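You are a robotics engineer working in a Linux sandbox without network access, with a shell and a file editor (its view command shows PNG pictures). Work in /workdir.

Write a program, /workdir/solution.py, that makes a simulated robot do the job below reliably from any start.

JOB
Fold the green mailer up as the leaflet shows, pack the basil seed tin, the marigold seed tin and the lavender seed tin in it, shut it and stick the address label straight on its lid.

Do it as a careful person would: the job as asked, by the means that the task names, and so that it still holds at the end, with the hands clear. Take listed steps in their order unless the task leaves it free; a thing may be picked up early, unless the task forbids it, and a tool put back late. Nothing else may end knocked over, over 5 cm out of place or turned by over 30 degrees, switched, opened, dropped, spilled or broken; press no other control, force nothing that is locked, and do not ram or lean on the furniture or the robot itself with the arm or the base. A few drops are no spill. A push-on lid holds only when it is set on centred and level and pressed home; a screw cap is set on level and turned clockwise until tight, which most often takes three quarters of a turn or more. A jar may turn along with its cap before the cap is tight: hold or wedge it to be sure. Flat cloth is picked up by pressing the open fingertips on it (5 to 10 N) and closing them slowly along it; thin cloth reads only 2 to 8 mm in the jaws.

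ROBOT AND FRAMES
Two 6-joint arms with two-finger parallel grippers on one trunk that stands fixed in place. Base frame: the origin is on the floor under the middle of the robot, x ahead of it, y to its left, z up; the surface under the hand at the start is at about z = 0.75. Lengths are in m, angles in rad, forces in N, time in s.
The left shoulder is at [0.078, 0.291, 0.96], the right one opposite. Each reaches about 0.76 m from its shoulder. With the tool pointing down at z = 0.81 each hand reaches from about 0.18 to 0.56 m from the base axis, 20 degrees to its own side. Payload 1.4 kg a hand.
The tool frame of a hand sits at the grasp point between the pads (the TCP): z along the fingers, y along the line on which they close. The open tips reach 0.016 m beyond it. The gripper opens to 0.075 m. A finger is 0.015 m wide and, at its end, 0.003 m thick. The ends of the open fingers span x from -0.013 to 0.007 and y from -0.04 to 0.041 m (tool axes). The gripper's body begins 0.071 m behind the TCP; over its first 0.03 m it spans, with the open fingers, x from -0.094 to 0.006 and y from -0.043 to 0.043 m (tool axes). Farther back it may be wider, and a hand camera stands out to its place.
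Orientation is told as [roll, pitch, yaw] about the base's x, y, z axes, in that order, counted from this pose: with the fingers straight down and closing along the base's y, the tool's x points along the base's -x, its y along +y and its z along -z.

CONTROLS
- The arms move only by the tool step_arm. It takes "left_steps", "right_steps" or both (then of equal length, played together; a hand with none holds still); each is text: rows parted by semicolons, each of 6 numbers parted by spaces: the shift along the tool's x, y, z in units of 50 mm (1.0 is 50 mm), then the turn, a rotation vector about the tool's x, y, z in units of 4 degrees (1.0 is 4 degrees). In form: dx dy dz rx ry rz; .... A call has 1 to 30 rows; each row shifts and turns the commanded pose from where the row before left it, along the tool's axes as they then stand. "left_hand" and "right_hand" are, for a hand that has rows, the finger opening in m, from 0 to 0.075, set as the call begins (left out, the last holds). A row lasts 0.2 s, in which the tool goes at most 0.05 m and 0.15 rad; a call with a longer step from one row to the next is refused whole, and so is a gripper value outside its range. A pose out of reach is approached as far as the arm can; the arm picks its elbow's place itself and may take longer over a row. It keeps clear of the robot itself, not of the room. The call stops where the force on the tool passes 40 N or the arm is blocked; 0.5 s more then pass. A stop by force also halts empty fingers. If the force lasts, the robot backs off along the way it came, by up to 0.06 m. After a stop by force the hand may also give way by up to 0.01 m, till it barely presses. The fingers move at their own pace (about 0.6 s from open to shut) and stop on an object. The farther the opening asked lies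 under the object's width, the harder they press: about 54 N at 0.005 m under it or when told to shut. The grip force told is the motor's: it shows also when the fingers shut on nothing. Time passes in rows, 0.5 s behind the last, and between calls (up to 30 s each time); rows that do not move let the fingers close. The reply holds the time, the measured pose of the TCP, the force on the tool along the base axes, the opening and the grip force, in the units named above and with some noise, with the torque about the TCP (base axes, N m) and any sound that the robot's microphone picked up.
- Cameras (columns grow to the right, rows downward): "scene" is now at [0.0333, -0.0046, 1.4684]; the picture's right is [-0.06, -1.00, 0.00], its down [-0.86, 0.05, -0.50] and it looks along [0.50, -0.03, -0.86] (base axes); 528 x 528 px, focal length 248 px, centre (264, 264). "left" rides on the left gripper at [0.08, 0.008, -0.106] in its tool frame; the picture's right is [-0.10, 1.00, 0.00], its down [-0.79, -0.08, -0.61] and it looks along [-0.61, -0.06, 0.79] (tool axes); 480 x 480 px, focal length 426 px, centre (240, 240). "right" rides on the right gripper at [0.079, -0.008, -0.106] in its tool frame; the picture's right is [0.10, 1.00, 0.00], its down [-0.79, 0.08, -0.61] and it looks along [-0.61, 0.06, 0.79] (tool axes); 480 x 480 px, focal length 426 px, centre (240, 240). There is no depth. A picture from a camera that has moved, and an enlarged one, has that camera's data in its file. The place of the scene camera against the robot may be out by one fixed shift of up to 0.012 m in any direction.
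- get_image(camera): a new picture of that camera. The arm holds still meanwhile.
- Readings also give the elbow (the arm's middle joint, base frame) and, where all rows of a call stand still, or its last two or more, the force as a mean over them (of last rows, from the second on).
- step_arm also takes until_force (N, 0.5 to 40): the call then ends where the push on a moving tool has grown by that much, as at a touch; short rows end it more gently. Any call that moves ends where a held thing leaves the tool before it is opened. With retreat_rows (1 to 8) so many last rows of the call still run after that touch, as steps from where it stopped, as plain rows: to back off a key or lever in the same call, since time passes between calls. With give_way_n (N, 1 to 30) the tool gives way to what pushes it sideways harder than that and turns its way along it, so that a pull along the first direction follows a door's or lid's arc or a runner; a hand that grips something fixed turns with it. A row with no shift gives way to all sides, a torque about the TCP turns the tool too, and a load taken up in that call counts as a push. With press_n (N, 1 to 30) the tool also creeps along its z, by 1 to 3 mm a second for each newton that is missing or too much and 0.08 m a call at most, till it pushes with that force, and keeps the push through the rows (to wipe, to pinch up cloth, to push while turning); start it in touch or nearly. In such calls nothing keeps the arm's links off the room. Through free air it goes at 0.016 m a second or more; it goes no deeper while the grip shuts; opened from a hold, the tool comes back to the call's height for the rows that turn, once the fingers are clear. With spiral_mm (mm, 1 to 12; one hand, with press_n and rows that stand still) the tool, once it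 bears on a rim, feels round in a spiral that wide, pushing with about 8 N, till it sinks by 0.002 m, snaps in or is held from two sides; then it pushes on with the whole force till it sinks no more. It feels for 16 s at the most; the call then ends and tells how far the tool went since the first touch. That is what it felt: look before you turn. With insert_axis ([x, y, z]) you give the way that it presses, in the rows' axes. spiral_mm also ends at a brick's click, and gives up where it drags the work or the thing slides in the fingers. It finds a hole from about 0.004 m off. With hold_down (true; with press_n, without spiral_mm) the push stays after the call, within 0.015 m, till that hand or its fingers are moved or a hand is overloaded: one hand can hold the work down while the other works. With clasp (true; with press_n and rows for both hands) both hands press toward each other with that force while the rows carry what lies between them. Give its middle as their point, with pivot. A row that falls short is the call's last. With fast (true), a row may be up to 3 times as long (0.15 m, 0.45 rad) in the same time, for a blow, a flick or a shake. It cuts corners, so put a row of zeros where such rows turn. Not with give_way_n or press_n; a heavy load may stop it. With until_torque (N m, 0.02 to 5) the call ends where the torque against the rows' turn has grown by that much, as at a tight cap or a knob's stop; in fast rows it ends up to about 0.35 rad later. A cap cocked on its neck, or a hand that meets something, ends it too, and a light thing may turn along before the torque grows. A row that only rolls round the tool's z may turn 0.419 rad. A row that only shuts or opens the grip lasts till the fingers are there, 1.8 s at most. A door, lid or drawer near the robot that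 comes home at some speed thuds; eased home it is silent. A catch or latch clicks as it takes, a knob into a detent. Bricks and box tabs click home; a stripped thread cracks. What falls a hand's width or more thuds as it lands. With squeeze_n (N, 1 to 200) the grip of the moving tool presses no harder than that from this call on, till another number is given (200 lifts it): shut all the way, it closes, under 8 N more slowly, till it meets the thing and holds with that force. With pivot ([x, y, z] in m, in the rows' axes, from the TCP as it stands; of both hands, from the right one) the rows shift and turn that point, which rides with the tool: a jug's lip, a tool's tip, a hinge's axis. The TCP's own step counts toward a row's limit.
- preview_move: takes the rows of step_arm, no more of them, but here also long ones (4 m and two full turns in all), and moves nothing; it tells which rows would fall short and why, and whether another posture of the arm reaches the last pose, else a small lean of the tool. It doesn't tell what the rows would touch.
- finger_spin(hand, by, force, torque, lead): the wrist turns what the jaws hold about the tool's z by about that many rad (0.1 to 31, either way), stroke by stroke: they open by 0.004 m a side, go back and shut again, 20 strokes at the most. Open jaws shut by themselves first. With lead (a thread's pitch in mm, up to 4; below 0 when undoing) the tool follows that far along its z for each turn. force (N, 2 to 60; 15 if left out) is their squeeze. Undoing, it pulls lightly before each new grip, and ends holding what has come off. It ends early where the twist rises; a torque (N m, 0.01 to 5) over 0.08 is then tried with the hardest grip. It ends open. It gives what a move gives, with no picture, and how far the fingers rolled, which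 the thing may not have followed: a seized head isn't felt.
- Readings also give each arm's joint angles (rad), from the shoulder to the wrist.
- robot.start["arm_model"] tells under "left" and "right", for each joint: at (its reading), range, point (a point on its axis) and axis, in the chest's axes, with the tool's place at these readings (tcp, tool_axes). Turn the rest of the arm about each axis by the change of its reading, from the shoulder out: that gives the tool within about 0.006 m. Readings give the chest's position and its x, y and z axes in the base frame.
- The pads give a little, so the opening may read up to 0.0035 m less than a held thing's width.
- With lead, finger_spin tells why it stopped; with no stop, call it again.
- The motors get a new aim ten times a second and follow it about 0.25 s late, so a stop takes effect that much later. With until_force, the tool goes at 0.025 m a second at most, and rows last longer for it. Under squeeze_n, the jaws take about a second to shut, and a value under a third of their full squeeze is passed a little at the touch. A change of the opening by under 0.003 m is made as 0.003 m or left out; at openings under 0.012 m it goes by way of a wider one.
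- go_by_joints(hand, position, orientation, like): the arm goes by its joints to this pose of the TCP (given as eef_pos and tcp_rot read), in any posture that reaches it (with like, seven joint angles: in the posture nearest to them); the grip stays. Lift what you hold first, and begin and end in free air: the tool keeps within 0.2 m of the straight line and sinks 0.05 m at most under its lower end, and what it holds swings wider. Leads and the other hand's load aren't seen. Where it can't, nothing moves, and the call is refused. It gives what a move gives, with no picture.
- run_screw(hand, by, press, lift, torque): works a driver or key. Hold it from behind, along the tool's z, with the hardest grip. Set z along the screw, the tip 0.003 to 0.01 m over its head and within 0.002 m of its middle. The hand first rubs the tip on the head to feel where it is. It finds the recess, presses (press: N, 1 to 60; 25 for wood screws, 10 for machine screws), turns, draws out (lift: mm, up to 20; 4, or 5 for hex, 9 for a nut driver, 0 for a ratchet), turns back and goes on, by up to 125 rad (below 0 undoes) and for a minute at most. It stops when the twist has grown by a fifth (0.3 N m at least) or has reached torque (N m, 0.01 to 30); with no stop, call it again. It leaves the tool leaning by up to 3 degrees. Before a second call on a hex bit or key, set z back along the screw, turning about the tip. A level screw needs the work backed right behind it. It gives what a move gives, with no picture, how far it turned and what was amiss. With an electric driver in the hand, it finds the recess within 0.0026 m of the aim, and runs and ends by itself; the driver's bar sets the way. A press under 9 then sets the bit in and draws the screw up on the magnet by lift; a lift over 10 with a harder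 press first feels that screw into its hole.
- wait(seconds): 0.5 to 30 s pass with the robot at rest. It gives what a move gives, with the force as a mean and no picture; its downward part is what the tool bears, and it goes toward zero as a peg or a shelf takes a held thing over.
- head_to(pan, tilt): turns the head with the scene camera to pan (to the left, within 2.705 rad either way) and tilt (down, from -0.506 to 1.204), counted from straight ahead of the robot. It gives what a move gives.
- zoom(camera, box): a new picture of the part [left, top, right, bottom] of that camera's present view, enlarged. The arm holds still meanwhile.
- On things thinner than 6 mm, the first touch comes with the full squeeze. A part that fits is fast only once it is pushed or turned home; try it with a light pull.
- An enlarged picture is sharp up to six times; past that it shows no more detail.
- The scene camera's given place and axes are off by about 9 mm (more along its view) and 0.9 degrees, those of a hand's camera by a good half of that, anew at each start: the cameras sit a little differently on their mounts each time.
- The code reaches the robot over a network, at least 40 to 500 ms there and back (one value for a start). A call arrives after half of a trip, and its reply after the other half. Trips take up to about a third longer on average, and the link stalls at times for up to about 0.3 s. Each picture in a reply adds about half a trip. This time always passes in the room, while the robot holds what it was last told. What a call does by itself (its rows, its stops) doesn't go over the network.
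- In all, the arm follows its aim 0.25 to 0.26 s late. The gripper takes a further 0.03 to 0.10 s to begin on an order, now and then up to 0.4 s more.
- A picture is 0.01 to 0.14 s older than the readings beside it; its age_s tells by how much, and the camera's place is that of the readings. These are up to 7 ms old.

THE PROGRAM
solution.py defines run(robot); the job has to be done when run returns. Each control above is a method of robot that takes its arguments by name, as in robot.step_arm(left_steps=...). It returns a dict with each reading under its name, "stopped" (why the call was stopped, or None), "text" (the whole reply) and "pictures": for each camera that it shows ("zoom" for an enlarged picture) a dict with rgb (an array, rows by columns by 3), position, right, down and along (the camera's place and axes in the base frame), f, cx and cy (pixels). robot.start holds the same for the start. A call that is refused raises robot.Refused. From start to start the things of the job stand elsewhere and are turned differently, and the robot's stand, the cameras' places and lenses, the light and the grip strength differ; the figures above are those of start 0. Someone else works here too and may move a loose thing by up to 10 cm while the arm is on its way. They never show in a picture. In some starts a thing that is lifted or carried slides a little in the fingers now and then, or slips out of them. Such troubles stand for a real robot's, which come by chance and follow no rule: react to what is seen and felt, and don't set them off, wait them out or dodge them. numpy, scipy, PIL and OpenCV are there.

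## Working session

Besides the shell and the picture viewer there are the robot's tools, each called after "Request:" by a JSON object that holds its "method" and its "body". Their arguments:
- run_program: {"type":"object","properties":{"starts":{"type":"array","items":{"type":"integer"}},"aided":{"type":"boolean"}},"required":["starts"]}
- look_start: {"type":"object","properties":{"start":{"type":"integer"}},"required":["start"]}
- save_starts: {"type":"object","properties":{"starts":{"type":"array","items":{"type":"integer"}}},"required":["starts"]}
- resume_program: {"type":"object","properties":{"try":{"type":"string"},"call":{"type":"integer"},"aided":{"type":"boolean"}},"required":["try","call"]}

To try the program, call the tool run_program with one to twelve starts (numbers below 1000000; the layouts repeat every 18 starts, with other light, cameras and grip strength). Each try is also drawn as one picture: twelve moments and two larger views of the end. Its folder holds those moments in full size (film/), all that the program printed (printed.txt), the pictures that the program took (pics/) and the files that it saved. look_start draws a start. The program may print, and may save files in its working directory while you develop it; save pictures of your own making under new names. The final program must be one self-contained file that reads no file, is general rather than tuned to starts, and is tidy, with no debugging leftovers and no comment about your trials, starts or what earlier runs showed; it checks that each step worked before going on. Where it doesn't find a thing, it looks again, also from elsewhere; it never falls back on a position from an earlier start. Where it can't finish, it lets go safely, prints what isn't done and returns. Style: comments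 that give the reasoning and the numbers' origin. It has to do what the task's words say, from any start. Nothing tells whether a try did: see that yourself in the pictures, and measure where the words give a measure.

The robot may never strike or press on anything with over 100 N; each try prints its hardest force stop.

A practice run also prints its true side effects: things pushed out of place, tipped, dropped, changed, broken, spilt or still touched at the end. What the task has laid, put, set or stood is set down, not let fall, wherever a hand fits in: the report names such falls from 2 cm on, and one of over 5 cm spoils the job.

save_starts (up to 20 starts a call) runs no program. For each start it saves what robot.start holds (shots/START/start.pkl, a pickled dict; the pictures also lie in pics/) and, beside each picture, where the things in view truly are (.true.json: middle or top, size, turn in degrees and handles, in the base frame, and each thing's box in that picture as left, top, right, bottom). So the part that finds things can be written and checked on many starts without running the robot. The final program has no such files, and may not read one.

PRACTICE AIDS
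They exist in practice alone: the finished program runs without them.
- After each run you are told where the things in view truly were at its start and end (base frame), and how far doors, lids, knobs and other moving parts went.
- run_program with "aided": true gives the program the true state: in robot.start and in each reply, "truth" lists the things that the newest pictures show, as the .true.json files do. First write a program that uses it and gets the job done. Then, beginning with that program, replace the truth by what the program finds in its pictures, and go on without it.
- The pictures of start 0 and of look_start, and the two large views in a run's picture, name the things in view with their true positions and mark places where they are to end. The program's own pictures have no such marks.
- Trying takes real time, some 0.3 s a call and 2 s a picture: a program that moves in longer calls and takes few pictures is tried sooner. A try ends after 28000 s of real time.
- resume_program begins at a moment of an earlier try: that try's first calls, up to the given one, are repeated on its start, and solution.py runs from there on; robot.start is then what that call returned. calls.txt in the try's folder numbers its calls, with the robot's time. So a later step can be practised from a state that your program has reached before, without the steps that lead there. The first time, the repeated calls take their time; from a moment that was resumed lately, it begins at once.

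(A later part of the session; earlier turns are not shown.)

View /workdir/view/b.png

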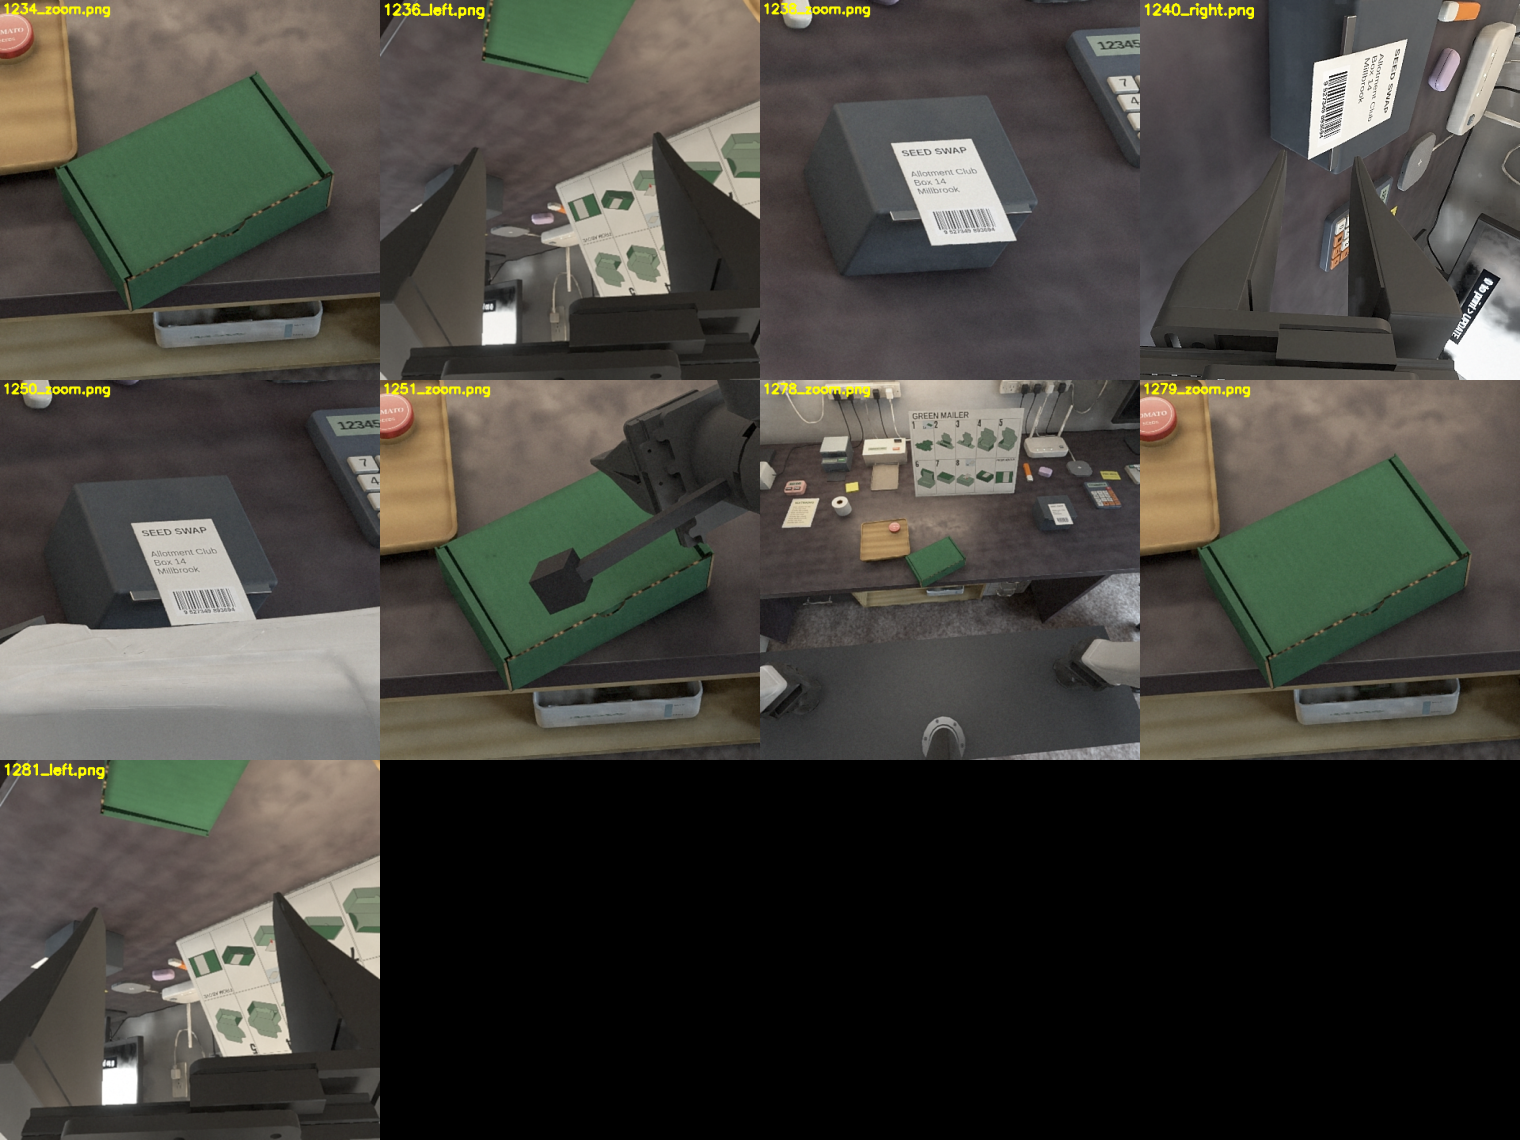

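View /workdir/view/a.png

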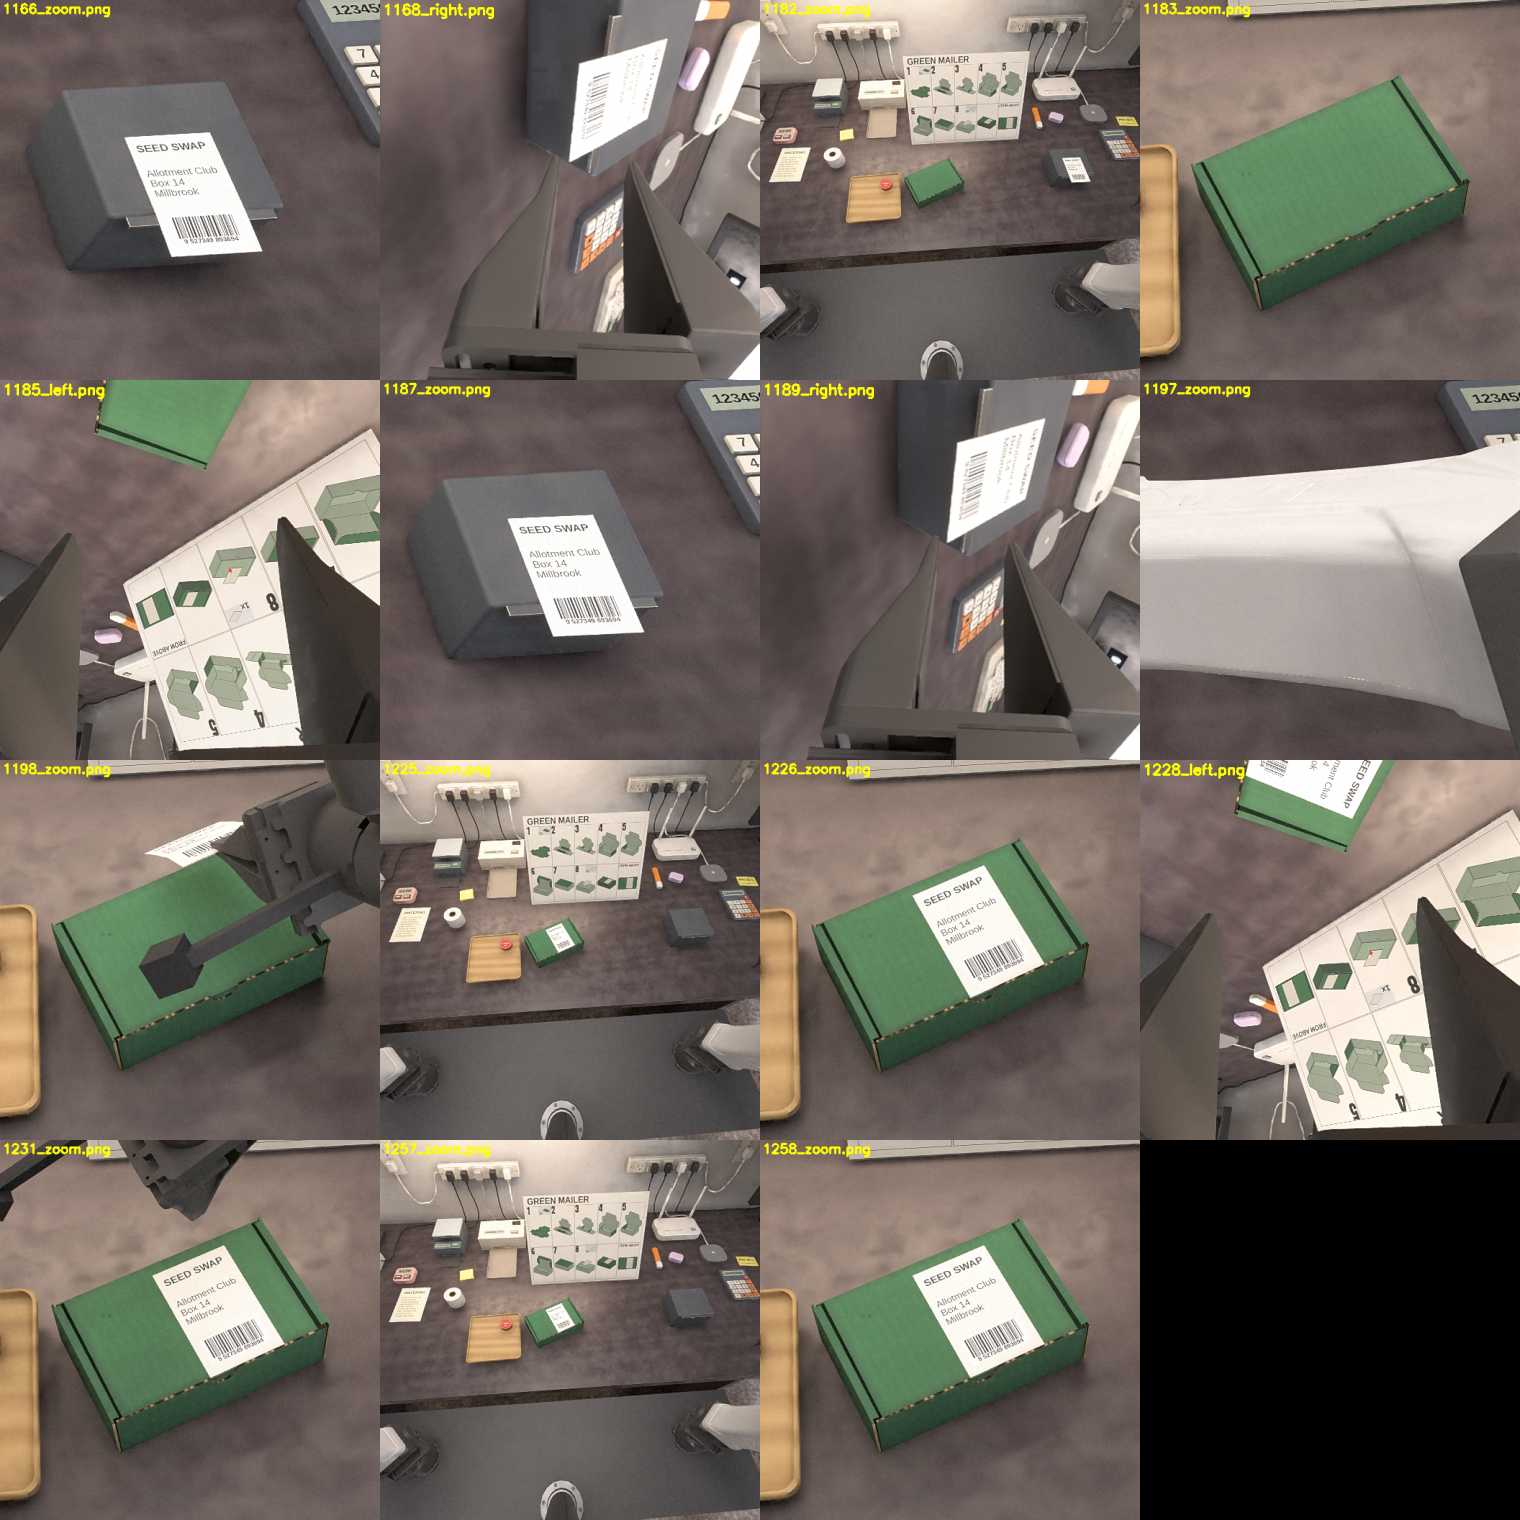

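```bash
cd /workdir; cat src/e_job.py
```

```text
# ---------------------------------------------------------------- the job

MAX_TRIES = 6  # for each step
CARD = .6, 4  # card reads about 1.5 in the jaws, and empty jaws read 0


class Moved(Exception):
    """The mailer has been put elsewhere for a step, which has to begin with a new look."""


class Worker(Watcher):
    """Moves in the box frame."""

    def go(self, side, goal, width=None):
        self.travel(side, self.frame @ goal, self.blocks(), width)

    def to(self, side, *goals, **options):
        self.move({side: [self.frame @ goal for goal in goals]}, **options)

    def force_to(self, side, goals, limit, **options):
        self.follow({side: [self.frame @ goal for goal in goals]}, limit, **options)

    def at(self, side):
        return inverse(self.frame) @ self.hands[side].wanted

    def reach(self, side, goal):
        """Along the fingers to a pose close to something: the last of the way slowly."""
        self.to(side, goal @ back_off(12))
        self.settle(side, rounds=2)
        self.to(side, goal, step=4, keep=True)

    def lift_off(self, side, height=70):
        self.press(side, 0 * Z, rows=3)
        self.to(side, shift(0, 0, height) @ self.at(side))

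    def let_go_floor(self, side):
        self.press(side, 0 * Z, rows=3)
        self.to(side, shift(0, 0, 15) @ self.at(side) @ back_off(65))

    def set_down(self, side, goal, width, force, above=65, back=0):
        """Puts the fingertips on the card and presses."""
        self.go(side, shift(0, 0, above) @ goal @ back_off(back), width)
        if not self.hands[-side].push.any():
            self.glance()
        self.to(side, shift(0, 0, 7) @ goal)
        self.settle(side)
        self.to(side, goal, step=4, keep=True)
        self.press(side, -force * Z)

    def hold(self, role, above=65):
        self.set_down(role.side, role.tip, 0, role.force, above)

    def floor_holds(self, side, force):
        return holds(side, [(side * 25, 0, 2), (side * 50, 0, 2)], force, self.angles)

    def pinch(self, side, what):
        self.grip(side, 0)
        log(self, 'pinched', side)  #D
        if not CARD[0] < self.hands[side].width < CARD[1]:
            raise Trouble(f"the jaws did not get hold of the {what}")

    def untried(self, part):
        """Leaves out the teams whose last role has been in trouble at this step, as long as others are left."""
        return [team for team in part if team[-1].key not in self.failed] or part

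    def engage(self, chosen):
        self.engaged = {team[-1].key for team in chosen}
        return chosen

    def place_for(self, *parts):
        """The best team for each part of a step. If the arms lack room, the mailer is moved instead."""
        placer, now = Placer(self.arms, self.things.values(), self.edge, self.angles), place_of(self.frame)
        parts = [self.untried(part) for part in parts]
        rating, chosen = placer.cast(parts, now)
        if rating > (.6 if self.moves < 2 else .25 if self.moves < 4 else 0):
            say('place', now.round(), '%.2f' % rating)  #D
            return self.engage(chosen)
        goal, best = placer.best(parts, now)
        say('place', now.round(), '%.2f' % rating, goal.round(), '%.2f' % best)  #D
        if rating > .6 * best:
            return self.engage(chosen)
        if not best or self.moves > 7:
            self.failed = set()
            raise Trouble("there is no place on the table at which the arms reach")
        by_wall = self.angles["front"] > 60 and not lid_down(self.angles)
        try:
            way, team = placer.way(now, goal, self.untried((wall_grips if by_wall else drag_grips)(self.angles)))
        except Trouble:
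            if chosen:
                return self.engage(chosen)
            self.failed = set()
            raise
        self.engage([team])
        (self.carry if by_wall else self.drag)(box_frame(*way.T), *team)
        raise Moved

    def best_way(self, side, ways, width, thing):
        """ways holds lists of poses (base frame) for taking something off a thing; the key of the one with the most room."""
        placer = Placer(self.arms, [self.things[name] for name in self.things if name != thing], self.edge, self.angles)
        roles = [Role(side, [(inverse(self.frame) @ tip, width) for tip in poses], how=key) for key, poses in ways.items()]
        _, chosen = placer.cast([alone(*roles)], place_of(self.frame))
        say('way %.2f' % _, chosen and chosen[0][0].how)  #D
        if not chosen:
            raise Trouble(f"the {NAME[side]} hand does not reach the {thing}")
        return chosen[0][0].how

    def drag(self, frames, *team):
        """Pressed fingertips take the card along. They creep on it by about 1 mm a second, so the way is made briskly.
        The soft arms are helped by a level push against the table's friction; each N that it lacks leaves a hand up to 10 behind."""
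        for role in team:
            self.hold(role, above=40)
        goals = self.joint_goals({role.side: [frame @ role.tip for frame in frames[:0:-3][::-1]] for role in team}, 9)
        at_rest, ahead, extra = {side: self.hands[side].lag for side in goals}, {}, dict.fromkeys(goals, 0)
        for first in [*range(0, len(goals[RIGHT]), 4), -1, -1]:
            runs, pushes = {side: run[first:][:4] for side, run in goals.items()}, {}
            for role in team:
                side, hand = role.side, self.hands[role.side]
                if first >= 0:
                    way = (hand.arm.tip(runs[side][-1]) - hand.wanted)[:3, 3]
                    ahead[side] = way / max(np.linalg.norm(way), 6)
                extra[side] = np.clip(extra[side] + (hand.lag - at_rest[side]) * (1, 1, 0) / 16, -3, 3)
                pushes[side] = role.force * (.35 * ahead[side] - Z) + extra[side]
            self.play(runs, pushes=pushes)
            say('    ', first, *[((self.hands[s].lag - at_rest[s])[:2].round(), self.hands[s].force[2].round()) for s in goals])  #D
        self.frame = frames[-1]
        log(self, 'slid', RIGHT, LEFT)  #D
        self.play({side: run[-1:] * 3 for side, run in goals.items()}, pushes={side: 0 * Z for side in goals})
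        self.move({side: shift(0, 0, 40) @ self.hands[side].wanted for side in goals})
        self.park(RIGHT, LEFT)

    def carry(self, frames, role):
        """Held by its front wall and lifted a little, the mailer slides on its far end and nothing digs in."""
        side, ((tip, width), (before, _)) = role.side, role.poses
        self.go(side, before, width)
        self.glance()
        self.to(side, tip)
        self.settle(side)
        self.pinch(side, "front wall")
        self.follow({side: [frame @ shift(0, 0, 4) @ tip for frame in frames[1:]]}, 6, step=12, rows=5, free=Z)
        self.frame = frames[-1]
        self.to(side, tip, keep=True)
        self.settle(side, within=2)
        log(self, 'slid', side)  #D
        self.grip(side, width)
        self.to(side, before)
        self.park(side)

    def pry(self, side, edge, times=1):
        """Each time leaves more of a bend. The finger with the greater load stays put, and that has to be
        the heel. If the jaws fall shut, how far the heel slid tells how to lean the hand next time."""
        hand, first = self.hands[side], edge.first_tilt
        for _ in range(8):
            self.set_down(side, edge.pry(first), edge.span + 6, PRY_FORCE, above=25)
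            before = hand.tip[:3, 3]
            self.grip(side, 0, squeeze=12)
            slid = (hand.tip[:3, 3] - before) @ self.frame[:3, :3] @ edge.outward + (edge.span + 6 - hand.width) / 2
            log(self, 'squeezed %.1f slid %.1f' % (first, slid), side)  #D
            self.to(side, *[edge.pry(first + tilt) for tilt in (1, 2, 3, 4, 5, 6, 8)], keep=True)
            if hand.width > 28:
                self.to(side, edge.pry(first + 30), step=7, keep=True)
                self.call("wait", seconds=1.5)
            if hand.width > 28:
                times -= 1
            elif CARD[0] < hand.width < CARD[1]:
                times = 0  # the flap has shot up between the jaws
            else:
                first += .8 if slid > 10 else -.8
            log(self, 'pried', side)  #D
            self.press(side, 0 * Z, rows=3)
            self.to(side, shift(0, 0, 25) @ self.at(side), widths={side: edge.span + 12}, step=4)
            log(self, 'pry rest', side)  #D
            if not times:
                return
        raise Trouble("the edge of a flap could not be pried up")

    def get_under(self, side, edge):
        """Feels for the table beside the pried edge, then slides a fingertip just above it under the edge."""
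        self.go(side, edge.lift(-9, 35), edge.opening)
        self.to(side, edge.lift(-9, 6))
        self.settle(side)
        self.to(side, edge.lift(-9, -2), step=4, keep=True)
        z = float(np.clip(-self.hands[side].lag[2], -1, 6))
        log(self, 'touch z=%.1f' % z, side)  #D
        self.to(side, edge.lift(-9, z), keep=True)
        self.force_to(side, [edge.lift(4, z)], 4, step=4, free=Z)
        self.settle(side, free=Z)
        log(self, 'under', side)  #D


class Job(Worker):
    def __init__(self, robot):
        super().__init__(robot)
        self.tries, self.moves, self.wing_bends = Counter(), 0, {}
        self.engaged, self.failed = set(), set()  # keys of roles
        self.in_jaws, self.laid, self.rubbed = None, False, False  # of the label; in_jaws is the grip on it

    def fold_front(self):
        workers = [edge.role(side, (edge.lift(-9, 0), 40), (front_arc(edge, 90), 40), (front_arc(edge, 150), 40))
                   for edge in FRONT_EDGES for side in (LEFT, RIGHT) if side * edge.point[0] > 0]
        holders = [role for side in (RIGHT, LEFT) for role in holds(side, [(side * 60, 20, 2)], 16, {"front": 150})]
        (worker, holder), = self.place_for(teams(workers, holders))
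        side, edge, angle = worker.side, worker.how, self.angles["front"]
        say('   ', NAME[side], edge.point, edge.upright.round(2), edge.slope, 'holder', holder.tip[:3, 2].round(2), holder.tip[:3, 0].round(2))  #D
        self.hold(holder)
        if angle < 14:
            self.pry(side, edge, 2 if angle < 9 else 1)
        if angle < 30:
            self.get_under(side, edge)
        else:
            self.go(side, front_arc(edge, angle - 20) @ back_off(50), edge.opening)
            self.reach(side, front_arc(edge, angle - 20))
        self.force_to(side, [front_arc(edge, a) for a in np.arange(149, max(10, angle - 20), -5)[::-1]], 12)
        self.settle(side, 12)
        snap(self, 'set', side, -side)  #D
        self.call("wait", seconds=10)
        self.to(side, *[front_arc(edge, a) for a in range(130, 69, -10)])
        self.to(side, shift(0, -10, 50) @ self.at(side))
        self.angles["front"] = 86
        self.lift_off(-side)
        self.park(side, -side)

    def take_flat_lid(self):
        """One finger lifts tuck, lid and back wall from below, until the jaws can slide on over the tuck."""
        def rim(angles):
            return apply(panel_poses(angles)["tuck"], edge.point)

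        def lifted(more, deep, width=40):
            # The lid's crease yields 0.72 as much as the wall's.
            _, y, z = rim({"back": back + more, "lid": lid + .72 * more, "tuck": max(self.angles["tuck"], 14)})
            tip = edge.lift(edge.point[1] - y, z)
            return tip @ shift(0, np.sign(tip[1, 1]) * (40 - width) / 2, deep)

        edge, back, lid = TUCK_EDGE, self.angles["back"], self.angles["lid"]
        height, most = rim(self.angles)[2], (45 - back - lid) / 1.72
        if most < 2:
            grasp = lid_grasp(back, lid)
            wide = shift(*(rim(self.angles) - rim({**self.angles, "tuck": 0})) / 2) @ grasp
            self.go(RIGHT, wide @ back_off(80), 56)
            self.to(RIGHT, wide, grasp)
            return self.pinch(RIGHT, "lid")
        if height < 9:
            self.pry(RIGHT, edge)
        first = 2 if height < 35 else -3
        if height < 35:
            self.get_under(RIGHT, edge)
        else:
            self.go(RIGHT, lifted(first, -40), edge.opening)
        self.force_to(RIGHT, [lifted(more, 12) for more in np.linspace(first, most, 5)], 4, step=12, rows=3)
        snap(self, 'lifted', RIGHT, LEFT, at=(0, 120, 60))  #D
        self.to(RIGHT, lifted(most, 58), step=8)
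        self.settle(RIGHT)
        self.to(RIGHT, lifted(most, 58, 10), widths={RIGHT: 12}, step=6)
        self.pinch(RIGHT, "lid")

    def fold_back(self):
        worker = TUCK_EDGE.role(RIGHT, (TUCK_EDGE.lift(-9, 0), 40), (lid_grasp(30, 22), 40), (lid_grasp(150, -80), 2))
        (_, holder), = self.place_for(teams([worker], holds(LEFT, [(x, -17, 2) for x in (0, -40, 40)], 16, {"front": 88, "back": 150, "lid": -80})))
        self.hold(holder)
        self.take_flat_lid()
        # Pulled straight, back wall and lid tell how far from the floor's crease the jaws hold.
        x = self.at(RIGHT)[0, 3]
        self.force_to(RIGHT, [lid_grasp(60, 0, x)], 6, step=10)
        self.press(RIGHT, self.frame[:3, :3] @ (0, 3, 5))
        held = inverse(self.frame) @ self.hands[RIGHT].tip
        y = FLOOR_Y + np.hypot(held[1, 3] - FLOOR_Y, held[2, 3] - MID)
        say('felt', x, y)  #D
        self.press(RIGHT, 0 * Z, rows=2)

        def holding(*keys):
            return [lid_grasp(back, lid, x, y) for back, lid in along(keys, 6)]

        keys = [(60, 0), (110, -48), (150, -80)]
        self.force_to(RIGHT, holding(*keys), 12, step=10)
        self.settle(RIGHT, 12)
        log(self, 'set', RIGHT, LEFT)  #D
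        self.call("wait", seconds=10)
        self.to(RIGHT, *holding(keys[-1], (88, -38)))
        log(self, 'back', RIGHT)  #D
        self.grip(RIGHT, 40)
        self.to(RIGHT, self.at(RIGHT) @ back_off(75))
        self.angles.update(back=84, lid=-41, tuck=8)
        self.lift_off(LEFT)
        self.park(RIGHT, LEFT)

    def fold_ear(self, side, wall):
        def sweep(first, last):
            return [ear_push(side, wall, a, self.angles[wall]) for a in np.linspace(first, last, 2 + int(abs(last - first) / 10))]

        now = self.angles[wall + " ear", side]
        poses = sweep(min(now, 60) - 21, 155)
        # The leaning fingers have to pass behind an ear that is bent back.
        poses[0] = shift(0, np.sign(PANELS[wall][1][1]) * max(0, -10 - now) / 2, 0) @ poses[0]
        leaving = [shift(0, 0, 13 - tip[2, 3]) @ tip for tip in sweep(145, 65)]
        leaving.append(shift(0, 0, 35) @ leaving[-1] @ back_off(15))
        worker = Role(side, [(tip, 0) for tip in (poses[0] @ back_off(65), *poses[::6], poses[-1], leaving[-1])])
        (_, holder), = self.place_for(teams([worker], self.floor_holds(-side, 12)))
        self.hold(holder)
        self.go(side, poses[0] @ back_off(65), 0)
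        self.reach(side, poses[0])
        # The joints turn back here, which upsets the height; that is set right before the tips touch.
        self.to(side, poses[1], step=4, keep=True)
        self.settle(side)
< truncated lines 306-533 >
        self.move({LEFT: shift(0, 0, -2) @ place}, step=5, keep=True)
        self.grip(LEFT, 50)
        self.move({LEFT: shift(0, 0, 70) @ place}, keep=True)

    def pack_tin(self, name):
        hand, place = self.hands[LEFT], TIN_PLACES[name]
        self.place_for(alone(Role(LEFT, [(shift(0, 0, z) @ tip, 50) for tip in TIN_PLACES.values() for z in (0, 75)])))
        foot = self.find_tin(name)
        grasps = {a: tin_grasp(foot, apply(turn(Z, a), unit([*(hand.arm.foot - foot[:2]), 0]))) for a in (0, 30, -30, 60, -60, 90, -90)}
        grasp = grasps[self.best_way(LEFT, {a: [tip, shift(0, 0, 55) @ tip] for a, tip in grasps.items()}, 64, "tray")]
        self.travel(LEFT, shift(0, 0, 50) @ grasp, self.blocks(), 64)
        tinlog(self, 'over', name)  #D
        self.confirm(name + " tin", foot, [seen for seen, _ in find_lids(self.hand_picture(LEFT)[0], foot, 15, foot[2] - TABLE_Z, .18)])
        self.move({LEFT: shift(0, 0, 20) @ grasp})
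        self.settle(LEFT)
        self.move({LEFT: grasp}, step=6, keep=True)
        self.grip(LEFT, 0, squeeze=25)
        tinlog(self, 'tin', name)  #D
        try:
            self.move({LEFT: shift(0, 0, 55) @ grasp})
            if self.holds_tin():
                self.go(LEFT, shift(0, 0, 75) @ place)
                self.glance()
        except Trouble:
            if self.holds_tin():
                self.travel(LEFT, shift(0, 0, 55) @ grasp, self.blocks())
                self.put_tin(grasp)
            raise
        if not self.holds_tin():
            raise Trouble("the tin is not in the jaws")
        tinlog(self, 'above', name)  #D
        self.put_tin(self.frame @ place)
        self.packed.add(name)
        tinlog(self, 'left', name)  #D
        self.park(LEFT)

    def reopen(self):
        """After a try that has missed, the lid rests low and lacks the spring that presses it into the jaws."""
        def lifting(side, first, last):
            return [lid_lift(side, angle) for angle in np.linspace(first, last, 9)]

        def team(side):
            poses = lifting(side, self.opened - 24, 146)
            return Role(side, [(tip, 0) for tip in (poses[0] @ back_off(50), *poses[::4])]), ridge_holder(-side)

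        (worker, holder), = self.place_for([team(RIGHT), team(LEFT)])
        side = worker.side
        self.set_down(-side, holder.tip, 0, holder.force, above=8, back=60)
        self.go(side, worker.tip, 0)
        self.force_to(side, lifting(side, self.opened - 24, 146), 4, step=12, rows=3)
        snap(self, 'reopened', side, -side, at=(0, 40, 100))  #D
        self.call("wait", seconds=10)
        self.to(side, *lifting(side, 146, 85))
        self.to(side, self.at(side) @ back_off(50))
        self.angles["lid"] = -22
        self.lift_off(-side, 40)
        self.park(side, -side)

    def shut_parts(self, side):
        first = shift(0, 20, 0) @ lid_push(side, self.opened, 72, 0)
        held = [first @ back_off(62), first, lid_push(side, 90, 72, 0), lid_push(side, 44, 72, -14), lid_push(side, *wedge(42, 125))]
        return ([(Role(side, [(tip, 60) for tip in held]), ridge_holder(-side))],
                alone(Role(side, [(lid_push(side, *key), key[1]) for key in ((0, 60, 0), wedge(21, 125))], 12)))

    def lead_lid(self, side, tip, width, **options):
        hand = self.hands[side]
        self.force_to(side, [tip], 4, step=5, rows=6, widths={side: width}, **options)
        log(self, 'w%.0f' % width, side)  #D
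        if np.linalg.norm(hand.lag) > 14 or hand.lag[2] < -8 or hand.width > width + 7:
            raise Trouble("the lid did not follow")

    def shut(self, side):
        """The jaws take the corner between lid and tuck, squeeze the tuck inward and lead it down behind the front wall."""
        def through(*keys, **options):
            for key in keys:
                self.lead_lid(side, lid_push(side, *key), key[1], **options)

        # The open mailer is the easier to move, so the place has to suit the label as well.
        holder = self.place_for(*self.shut_parts(side), *self.label_parts())[0][1]
        self.set_down(-side, holder.tip, 0, holder.force, above=8, back=60)
        # Leaning back, the front finger passes round the tuck's rim and comes down on its face. Edge-on, the tuck would jam.
        poses = [lid_push(side, opened, 72, np.interp(opened, [44, 75], [-14, 0])) for opened in np.linspace(self.opened, 44, 10)]
        self.go(side, shift(0, 20, 0) @ poses[0] @ back_off(62), 72)
        self.to(side, shift(0, 20, 0) @ poses[0], *poses)
        self.grip(side, 72, squeeze=10)
        through((42, 62, -14), (42, 52, -11), wedge(42, 80))
        # Without a push toward the lid's crease, the corner slides out of the closing jaws. The tuck clears the front wall from 105 on.
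        inward = self.frame[:3, :3] @ (0, cos(42), -sin(42))
        self.press(side, 2.5 * inward, rows=3)
        through(*[wedge(42, tuck) for tuck in (92, 104, 115, 125)], free=self.frame[:3, 0])
        # The other hand is in a wing's way. Any strain left in the arm would shift the mailer when that hand lets go.
        self.play({side: [self.hands[side].q] * 4}, pushes={side: inward})
        snap(self, 'wedge', side, -side, at=(0, 0, 70), half=130)  #D
        held = inverse(lid_poses(42)["lid"]) @ self.at(side)
        self.press(-side, 0 * Z, rows=3)
        self.to(-side, shift(0, 0, 8) @ self.at(-side), shift(0, 0, 8) @ self.at(-side) @ back_off(70))
        log(self, 'left', side)  #D
        for opened in (35, 28, 21):
            self.lead_lid(side, lid_poses(opened)["lid"] @ held, wedge(42, 125)[1], free=self.frame[:3, 1])
        snap(self, 'in', side, at=(0, 0, 70), half=130)  #D
        # From 24 degrees up the tuck would spring out over the front wall; below 16 the front finger would stand on that wall.
        through(wedge(16, 112), (14, 42, 21), (12, 52, 7), (7, 60, 0), (0, 60, 0), pushes={side: 0 * Z})
        self.press(side, -12 * Z)
        log(self, 'pressed', side)  #D
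        self.grip(side, 60)
        self.stroke_off(side)
        self.park(side, -side)

    def stroke_off(self, side):
        """The tuck holds by friction alone. A finger that drags backward as it leaves lets the lid spring up, so it goes forward."""
        self.to(side, shift(0, -6, 1) @ self.at(side), step=1.3, pushes={side: 0 * Z})
        self.to(side, shift(0, -8, 50) @ self.at(side), step=8)
        self.angles.update(lid=90, tuck=90)

    def dab_part(self):
        return alone(Role(LEFT, [(lid_touch(LEFT, 0, y), 0) for y in (40, -40)], 9))

    def press_lid(self, ys=(-40,)):
        """Presses on points of the label's middle line. Rubbing would drag the mailer along."""
        self.place_for(self.dab_part())
        self.go(LEFT, shift(0, 0, 60) @ lid_touch(LEFT, 0, ys[0]), 0)
        self.glance()
        for y in ys:
            self.to(LEFT, shift(0, 0, 15) @ lid_touch(LEFT, 0, y), lid_touch(LEFT, 0, y), step=8)
            self.press(LEFT, -9 * Z)
            log(self, 'dab', LEFT)  #D
            if y != ys[-1]:
                self.lift_off(LEFT, 15)
        self.stroke_off(LEFT)
        self.park(LEFT)

    def label_grip(self):
        return self.best_way(RIGHT, {grip: label_peel(self.label, grip) for grip in LABEL_GRIPS}, 30, "feeder")

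    def label_parts(self):
        grip = self.in_jaws or self.label_grip()
        first, last = label_lay(45, grip), label_lay(3, grip)
        layer = Role(RIGHT, [(first, 2), (last, 2), (last @ back_off(50), 12)])
        return [(layer, Role(LEFT, [(lid_touch(LEFT, 0, 12), 0)], 10))], self.dab_part()

    def peel_label(self):
        def find(picture, point):
            return find_label(picture, point, 100, point[2])

        self.note(None, self.seek("label", find, 120, [self.label[:3, 3]]))
        grip, middle = self.label_grip(), self.label[:3, 3]
        before, grasp, *lifting = label_peel(self.label, grip)
        self.travel(RIGHT, before, self.blocks(), 30)
        lablog(self, 'before')  #D
        seen = find_label(self.hand_picture(RIGHT)[0], middle, 65, middle[2])
        self.confirm("label", middle, [seen[:3, 3]] if seen is not None and gap(seen, self.label)[1] < 6 else [])
        self.move({RIGHT: grasp @ back_off(12)})
        self.settle(RIGHT)
        self.move({RIGHT: grasp}, step=6, keep=True)
        # The label bends up at the feeder's edge, 10 from where the jaws have to be to get round it.
        self.move({RIGHT: grasp @ shift(0, 10 * np.sign(grasp[2, 1]), 0)}, step=5, keep=True)
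        self.grip(RIGHT, 0)
        log(self, 'label pinched', RIGHT)  #D
        self.in_jaws = grip
        self.move({RIGHT: lifting}, step=8)
        lablog(self, 'lifted %s' % (grip,))  #D
        # The label is too thin to show in the jaws' reading.
        self.go(RIGHT, shift(0, 0, 50) @ label_lay(47, grip))
        if find(self.zoom(middle, 120), middle) is not None:
            self.in_jaws = None
            raise Trouble("the label has stayed on its feeder")
        self.peeled = True

    def stick_label(self):
        """The label's far end is put on the lid first, and the rest is lowered onto it."""
        def laid(slope):
            return label_lay(slope, grip)

        if self.in_jaws:
            self.go(RIGHT, shift(0, 0, 50) @ label_lay(47, self.in_jaws))
        else:
            self.place_for(*self.label_parts())
            self.peel_label()
        grip = self.in_jaws
        lablog(self, 'above')  #D
        self.glance()
        self.to(RIGHT, shift(0, 0, 15) @ laid(47))
        self.settle(RIGHT)
        lablog(self, 'close')  #D
        self.in_jaws, self.laid = None, True
        for slope in (47, 35, 22, 14, 9):
            self.to(RIGHT, laid(slope), step=5, keep=True)
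            self.settle(RIGHT, 2, rounds=1)
        lablog(self, 'laid')  #D
        # The glue clings to the lower finger, so the other hand holds the label down while it is drawn out.
        self.go(LEFT, shift(0, 0, 40) @ lid_touch(LEFT, 0, 12), 0)
        self.reach(LEFT, lid_touch(LEFT, 0, 12))
        self.press(LEFT, -10 * Z)
        self.grip(RIGHT, 14)
        self.to(RIGHT, *[shift(0, -way, .3 * way) @ laid(9) for way in (8, 20, 40)], step=6)
        self.to(RIGHT, self.at(RIGHT) @ back_off(40))
        lablog(self, 'drawn')  #D
        self.lift_off(LEFT, 40)
        self.park(RIGHT, LEFT)

    def rub_label(self):
        self.press_lid(range(40, -41, -16))
        self.rubbed = True
        lablog(self, 'done')  #D

    def duties(self):
        """The steps in the leaflet's order: what is to be done, whether it is, and the method with its arguments.
        Angles are seen to within a few degrees, so the finest limits ease with each try."""
        angles, tries = self.angles, self.tries
        for wall, step, newest in (("front", self.fold_front, angles["back"] < 20), ("back", self.fold_back, angles["front ear", RIGHT] < 20)):
            sides = [side for side in (RIGHT, LEFT) if angles[wall + " ear", side] > 60]
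            if sides:
                yield f"stand up the {wall} wall", angles[wall] > 64, self.raise_wall, sides[-1], wall
            else:
                yield f"fold up the {wall} wall", angles[wall] > (72 if newest else 55), step
        for side in (RIGHT, LEFT):
            for wall in ("front", "back"):
                what = f"fold in the {NAME[side]} {wall} ear"
                hidden = angles["outer", side] > 40
                yield what, hidden or angles[wall + " ear", side] > 77 - 2 * tries[what], self.fold_ear, side, wall
        for side in (RIGHT, LEFT):
            roll = angles["top", side] + angles["inner", side]
            yield f"crease the {NAME[side]} inner wall", roll > 65, self.crease_roll, side
            yield f"roll over the {NAME[side]} side wall", roll > 172, self.fold_side, side
        tucked = tuck_folded(angles) or self.packed
        for side in (LEFT, RIGHT):
            what = f"fold in the {NAME[side]} wing"
            yield what, tucked or abs(angles["wing", side] - 92.5) < 3.5 + 1.5 * tries[what], self.fold_wing, side
        yield "fold in the tuck", tucked, self.fold_tuck, RIGHT
        for name in TIN_PLACES:
            yield f"pack the {name} tin", name in self.packed, self.pack_tin, name
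        yield "lift the lid for another try", not TUCKED_IN < self.opened < 88, self.reopen
        yield "shut the lid", self.opened <= TUCKED_IN, self.shut, LEFT
        yield "press the lid home", self.opened < 4 + 2 * tries["press the lid home"], self.press_lid
        yield "stick on the label", self.laid, self.stick_label
        yield "press the label flat on the lid", self.rubbed and self.on_lid is not None, self.rub_label

    def withdraw(self):
        """Lets go of all but the label, and backs out the way the fingers went in. A hand that holds the mailer down goes last."""
        for side, hand in sorted(self.hands.items(), key=lambda item: np.linalg.norm(item[1].push)):
            if np.abs(hand.q - PARKED).max() < .1:
                continue
            widths = {} if side == RIGHT and self.in_jaws else {side: min(hand.width + 12, 75)}
            with suppress(Trouble):
                self.play({side: [hand.q] * 4}, widths, {side: 0 * Z}, squeeze_n=200)
            for up, back in ((10, 55), (45, 0)):
                with suppress(Trouble):
                    self.move({side: shift(0, 0, up) @ hand.tip @ back_off(back)})
        self.park(RIGHT, LEFT)

    def work(self):
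        """Does the first step that is not done, looks at what came of it, and so on."""
        while True:
            self.look()
            what, _, step, *arguments = next((duty for duty in self.duties() if not duty[1]), (None, None, None))
            if not what:
                return
            if self.tries[what] == MAX_TRIES:
                raise Trouble(f"could not {what}")
            begin(self, what)  #D
            self.engaged = set()
            try:
                step(*arguments)
                self.failed = set()
            except Moved:
                self.moves += 1
                continue
            except Trouble as trouble:
                print(f"While trying to {what}: {trouble}")
                log(self, 'TROUBLE %s' % trouble, RIGHT, LEFT)  #D
                self.failed |= self.engaged
                self.withdraw()
            self.tries[what] += 1
            self.moves = 0

    def give_up(self):
        self.withdraw()
        if self.in_jaws:
            _, grasp, *lifting = label_peel(self.label, self.in_jaws)
            self.travel(RIGHT, lifting[-1], self.blocks())
            self.move({RIGHT: lifting[::-1] + [grasp]}, step=8)
            self.in_jaws = None
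            self.withdraw()


def run(robot):
    job = Job(robot)
    try:
        job.survey()
        job.work()
    except Trouble as trouble:
        print(f"Stopped: {trouble}. Not done:", "; ".join(duty[0] for duty in job.duties() if not duty[1]))
        with suppress(Trouble):
            job.give_up()
```

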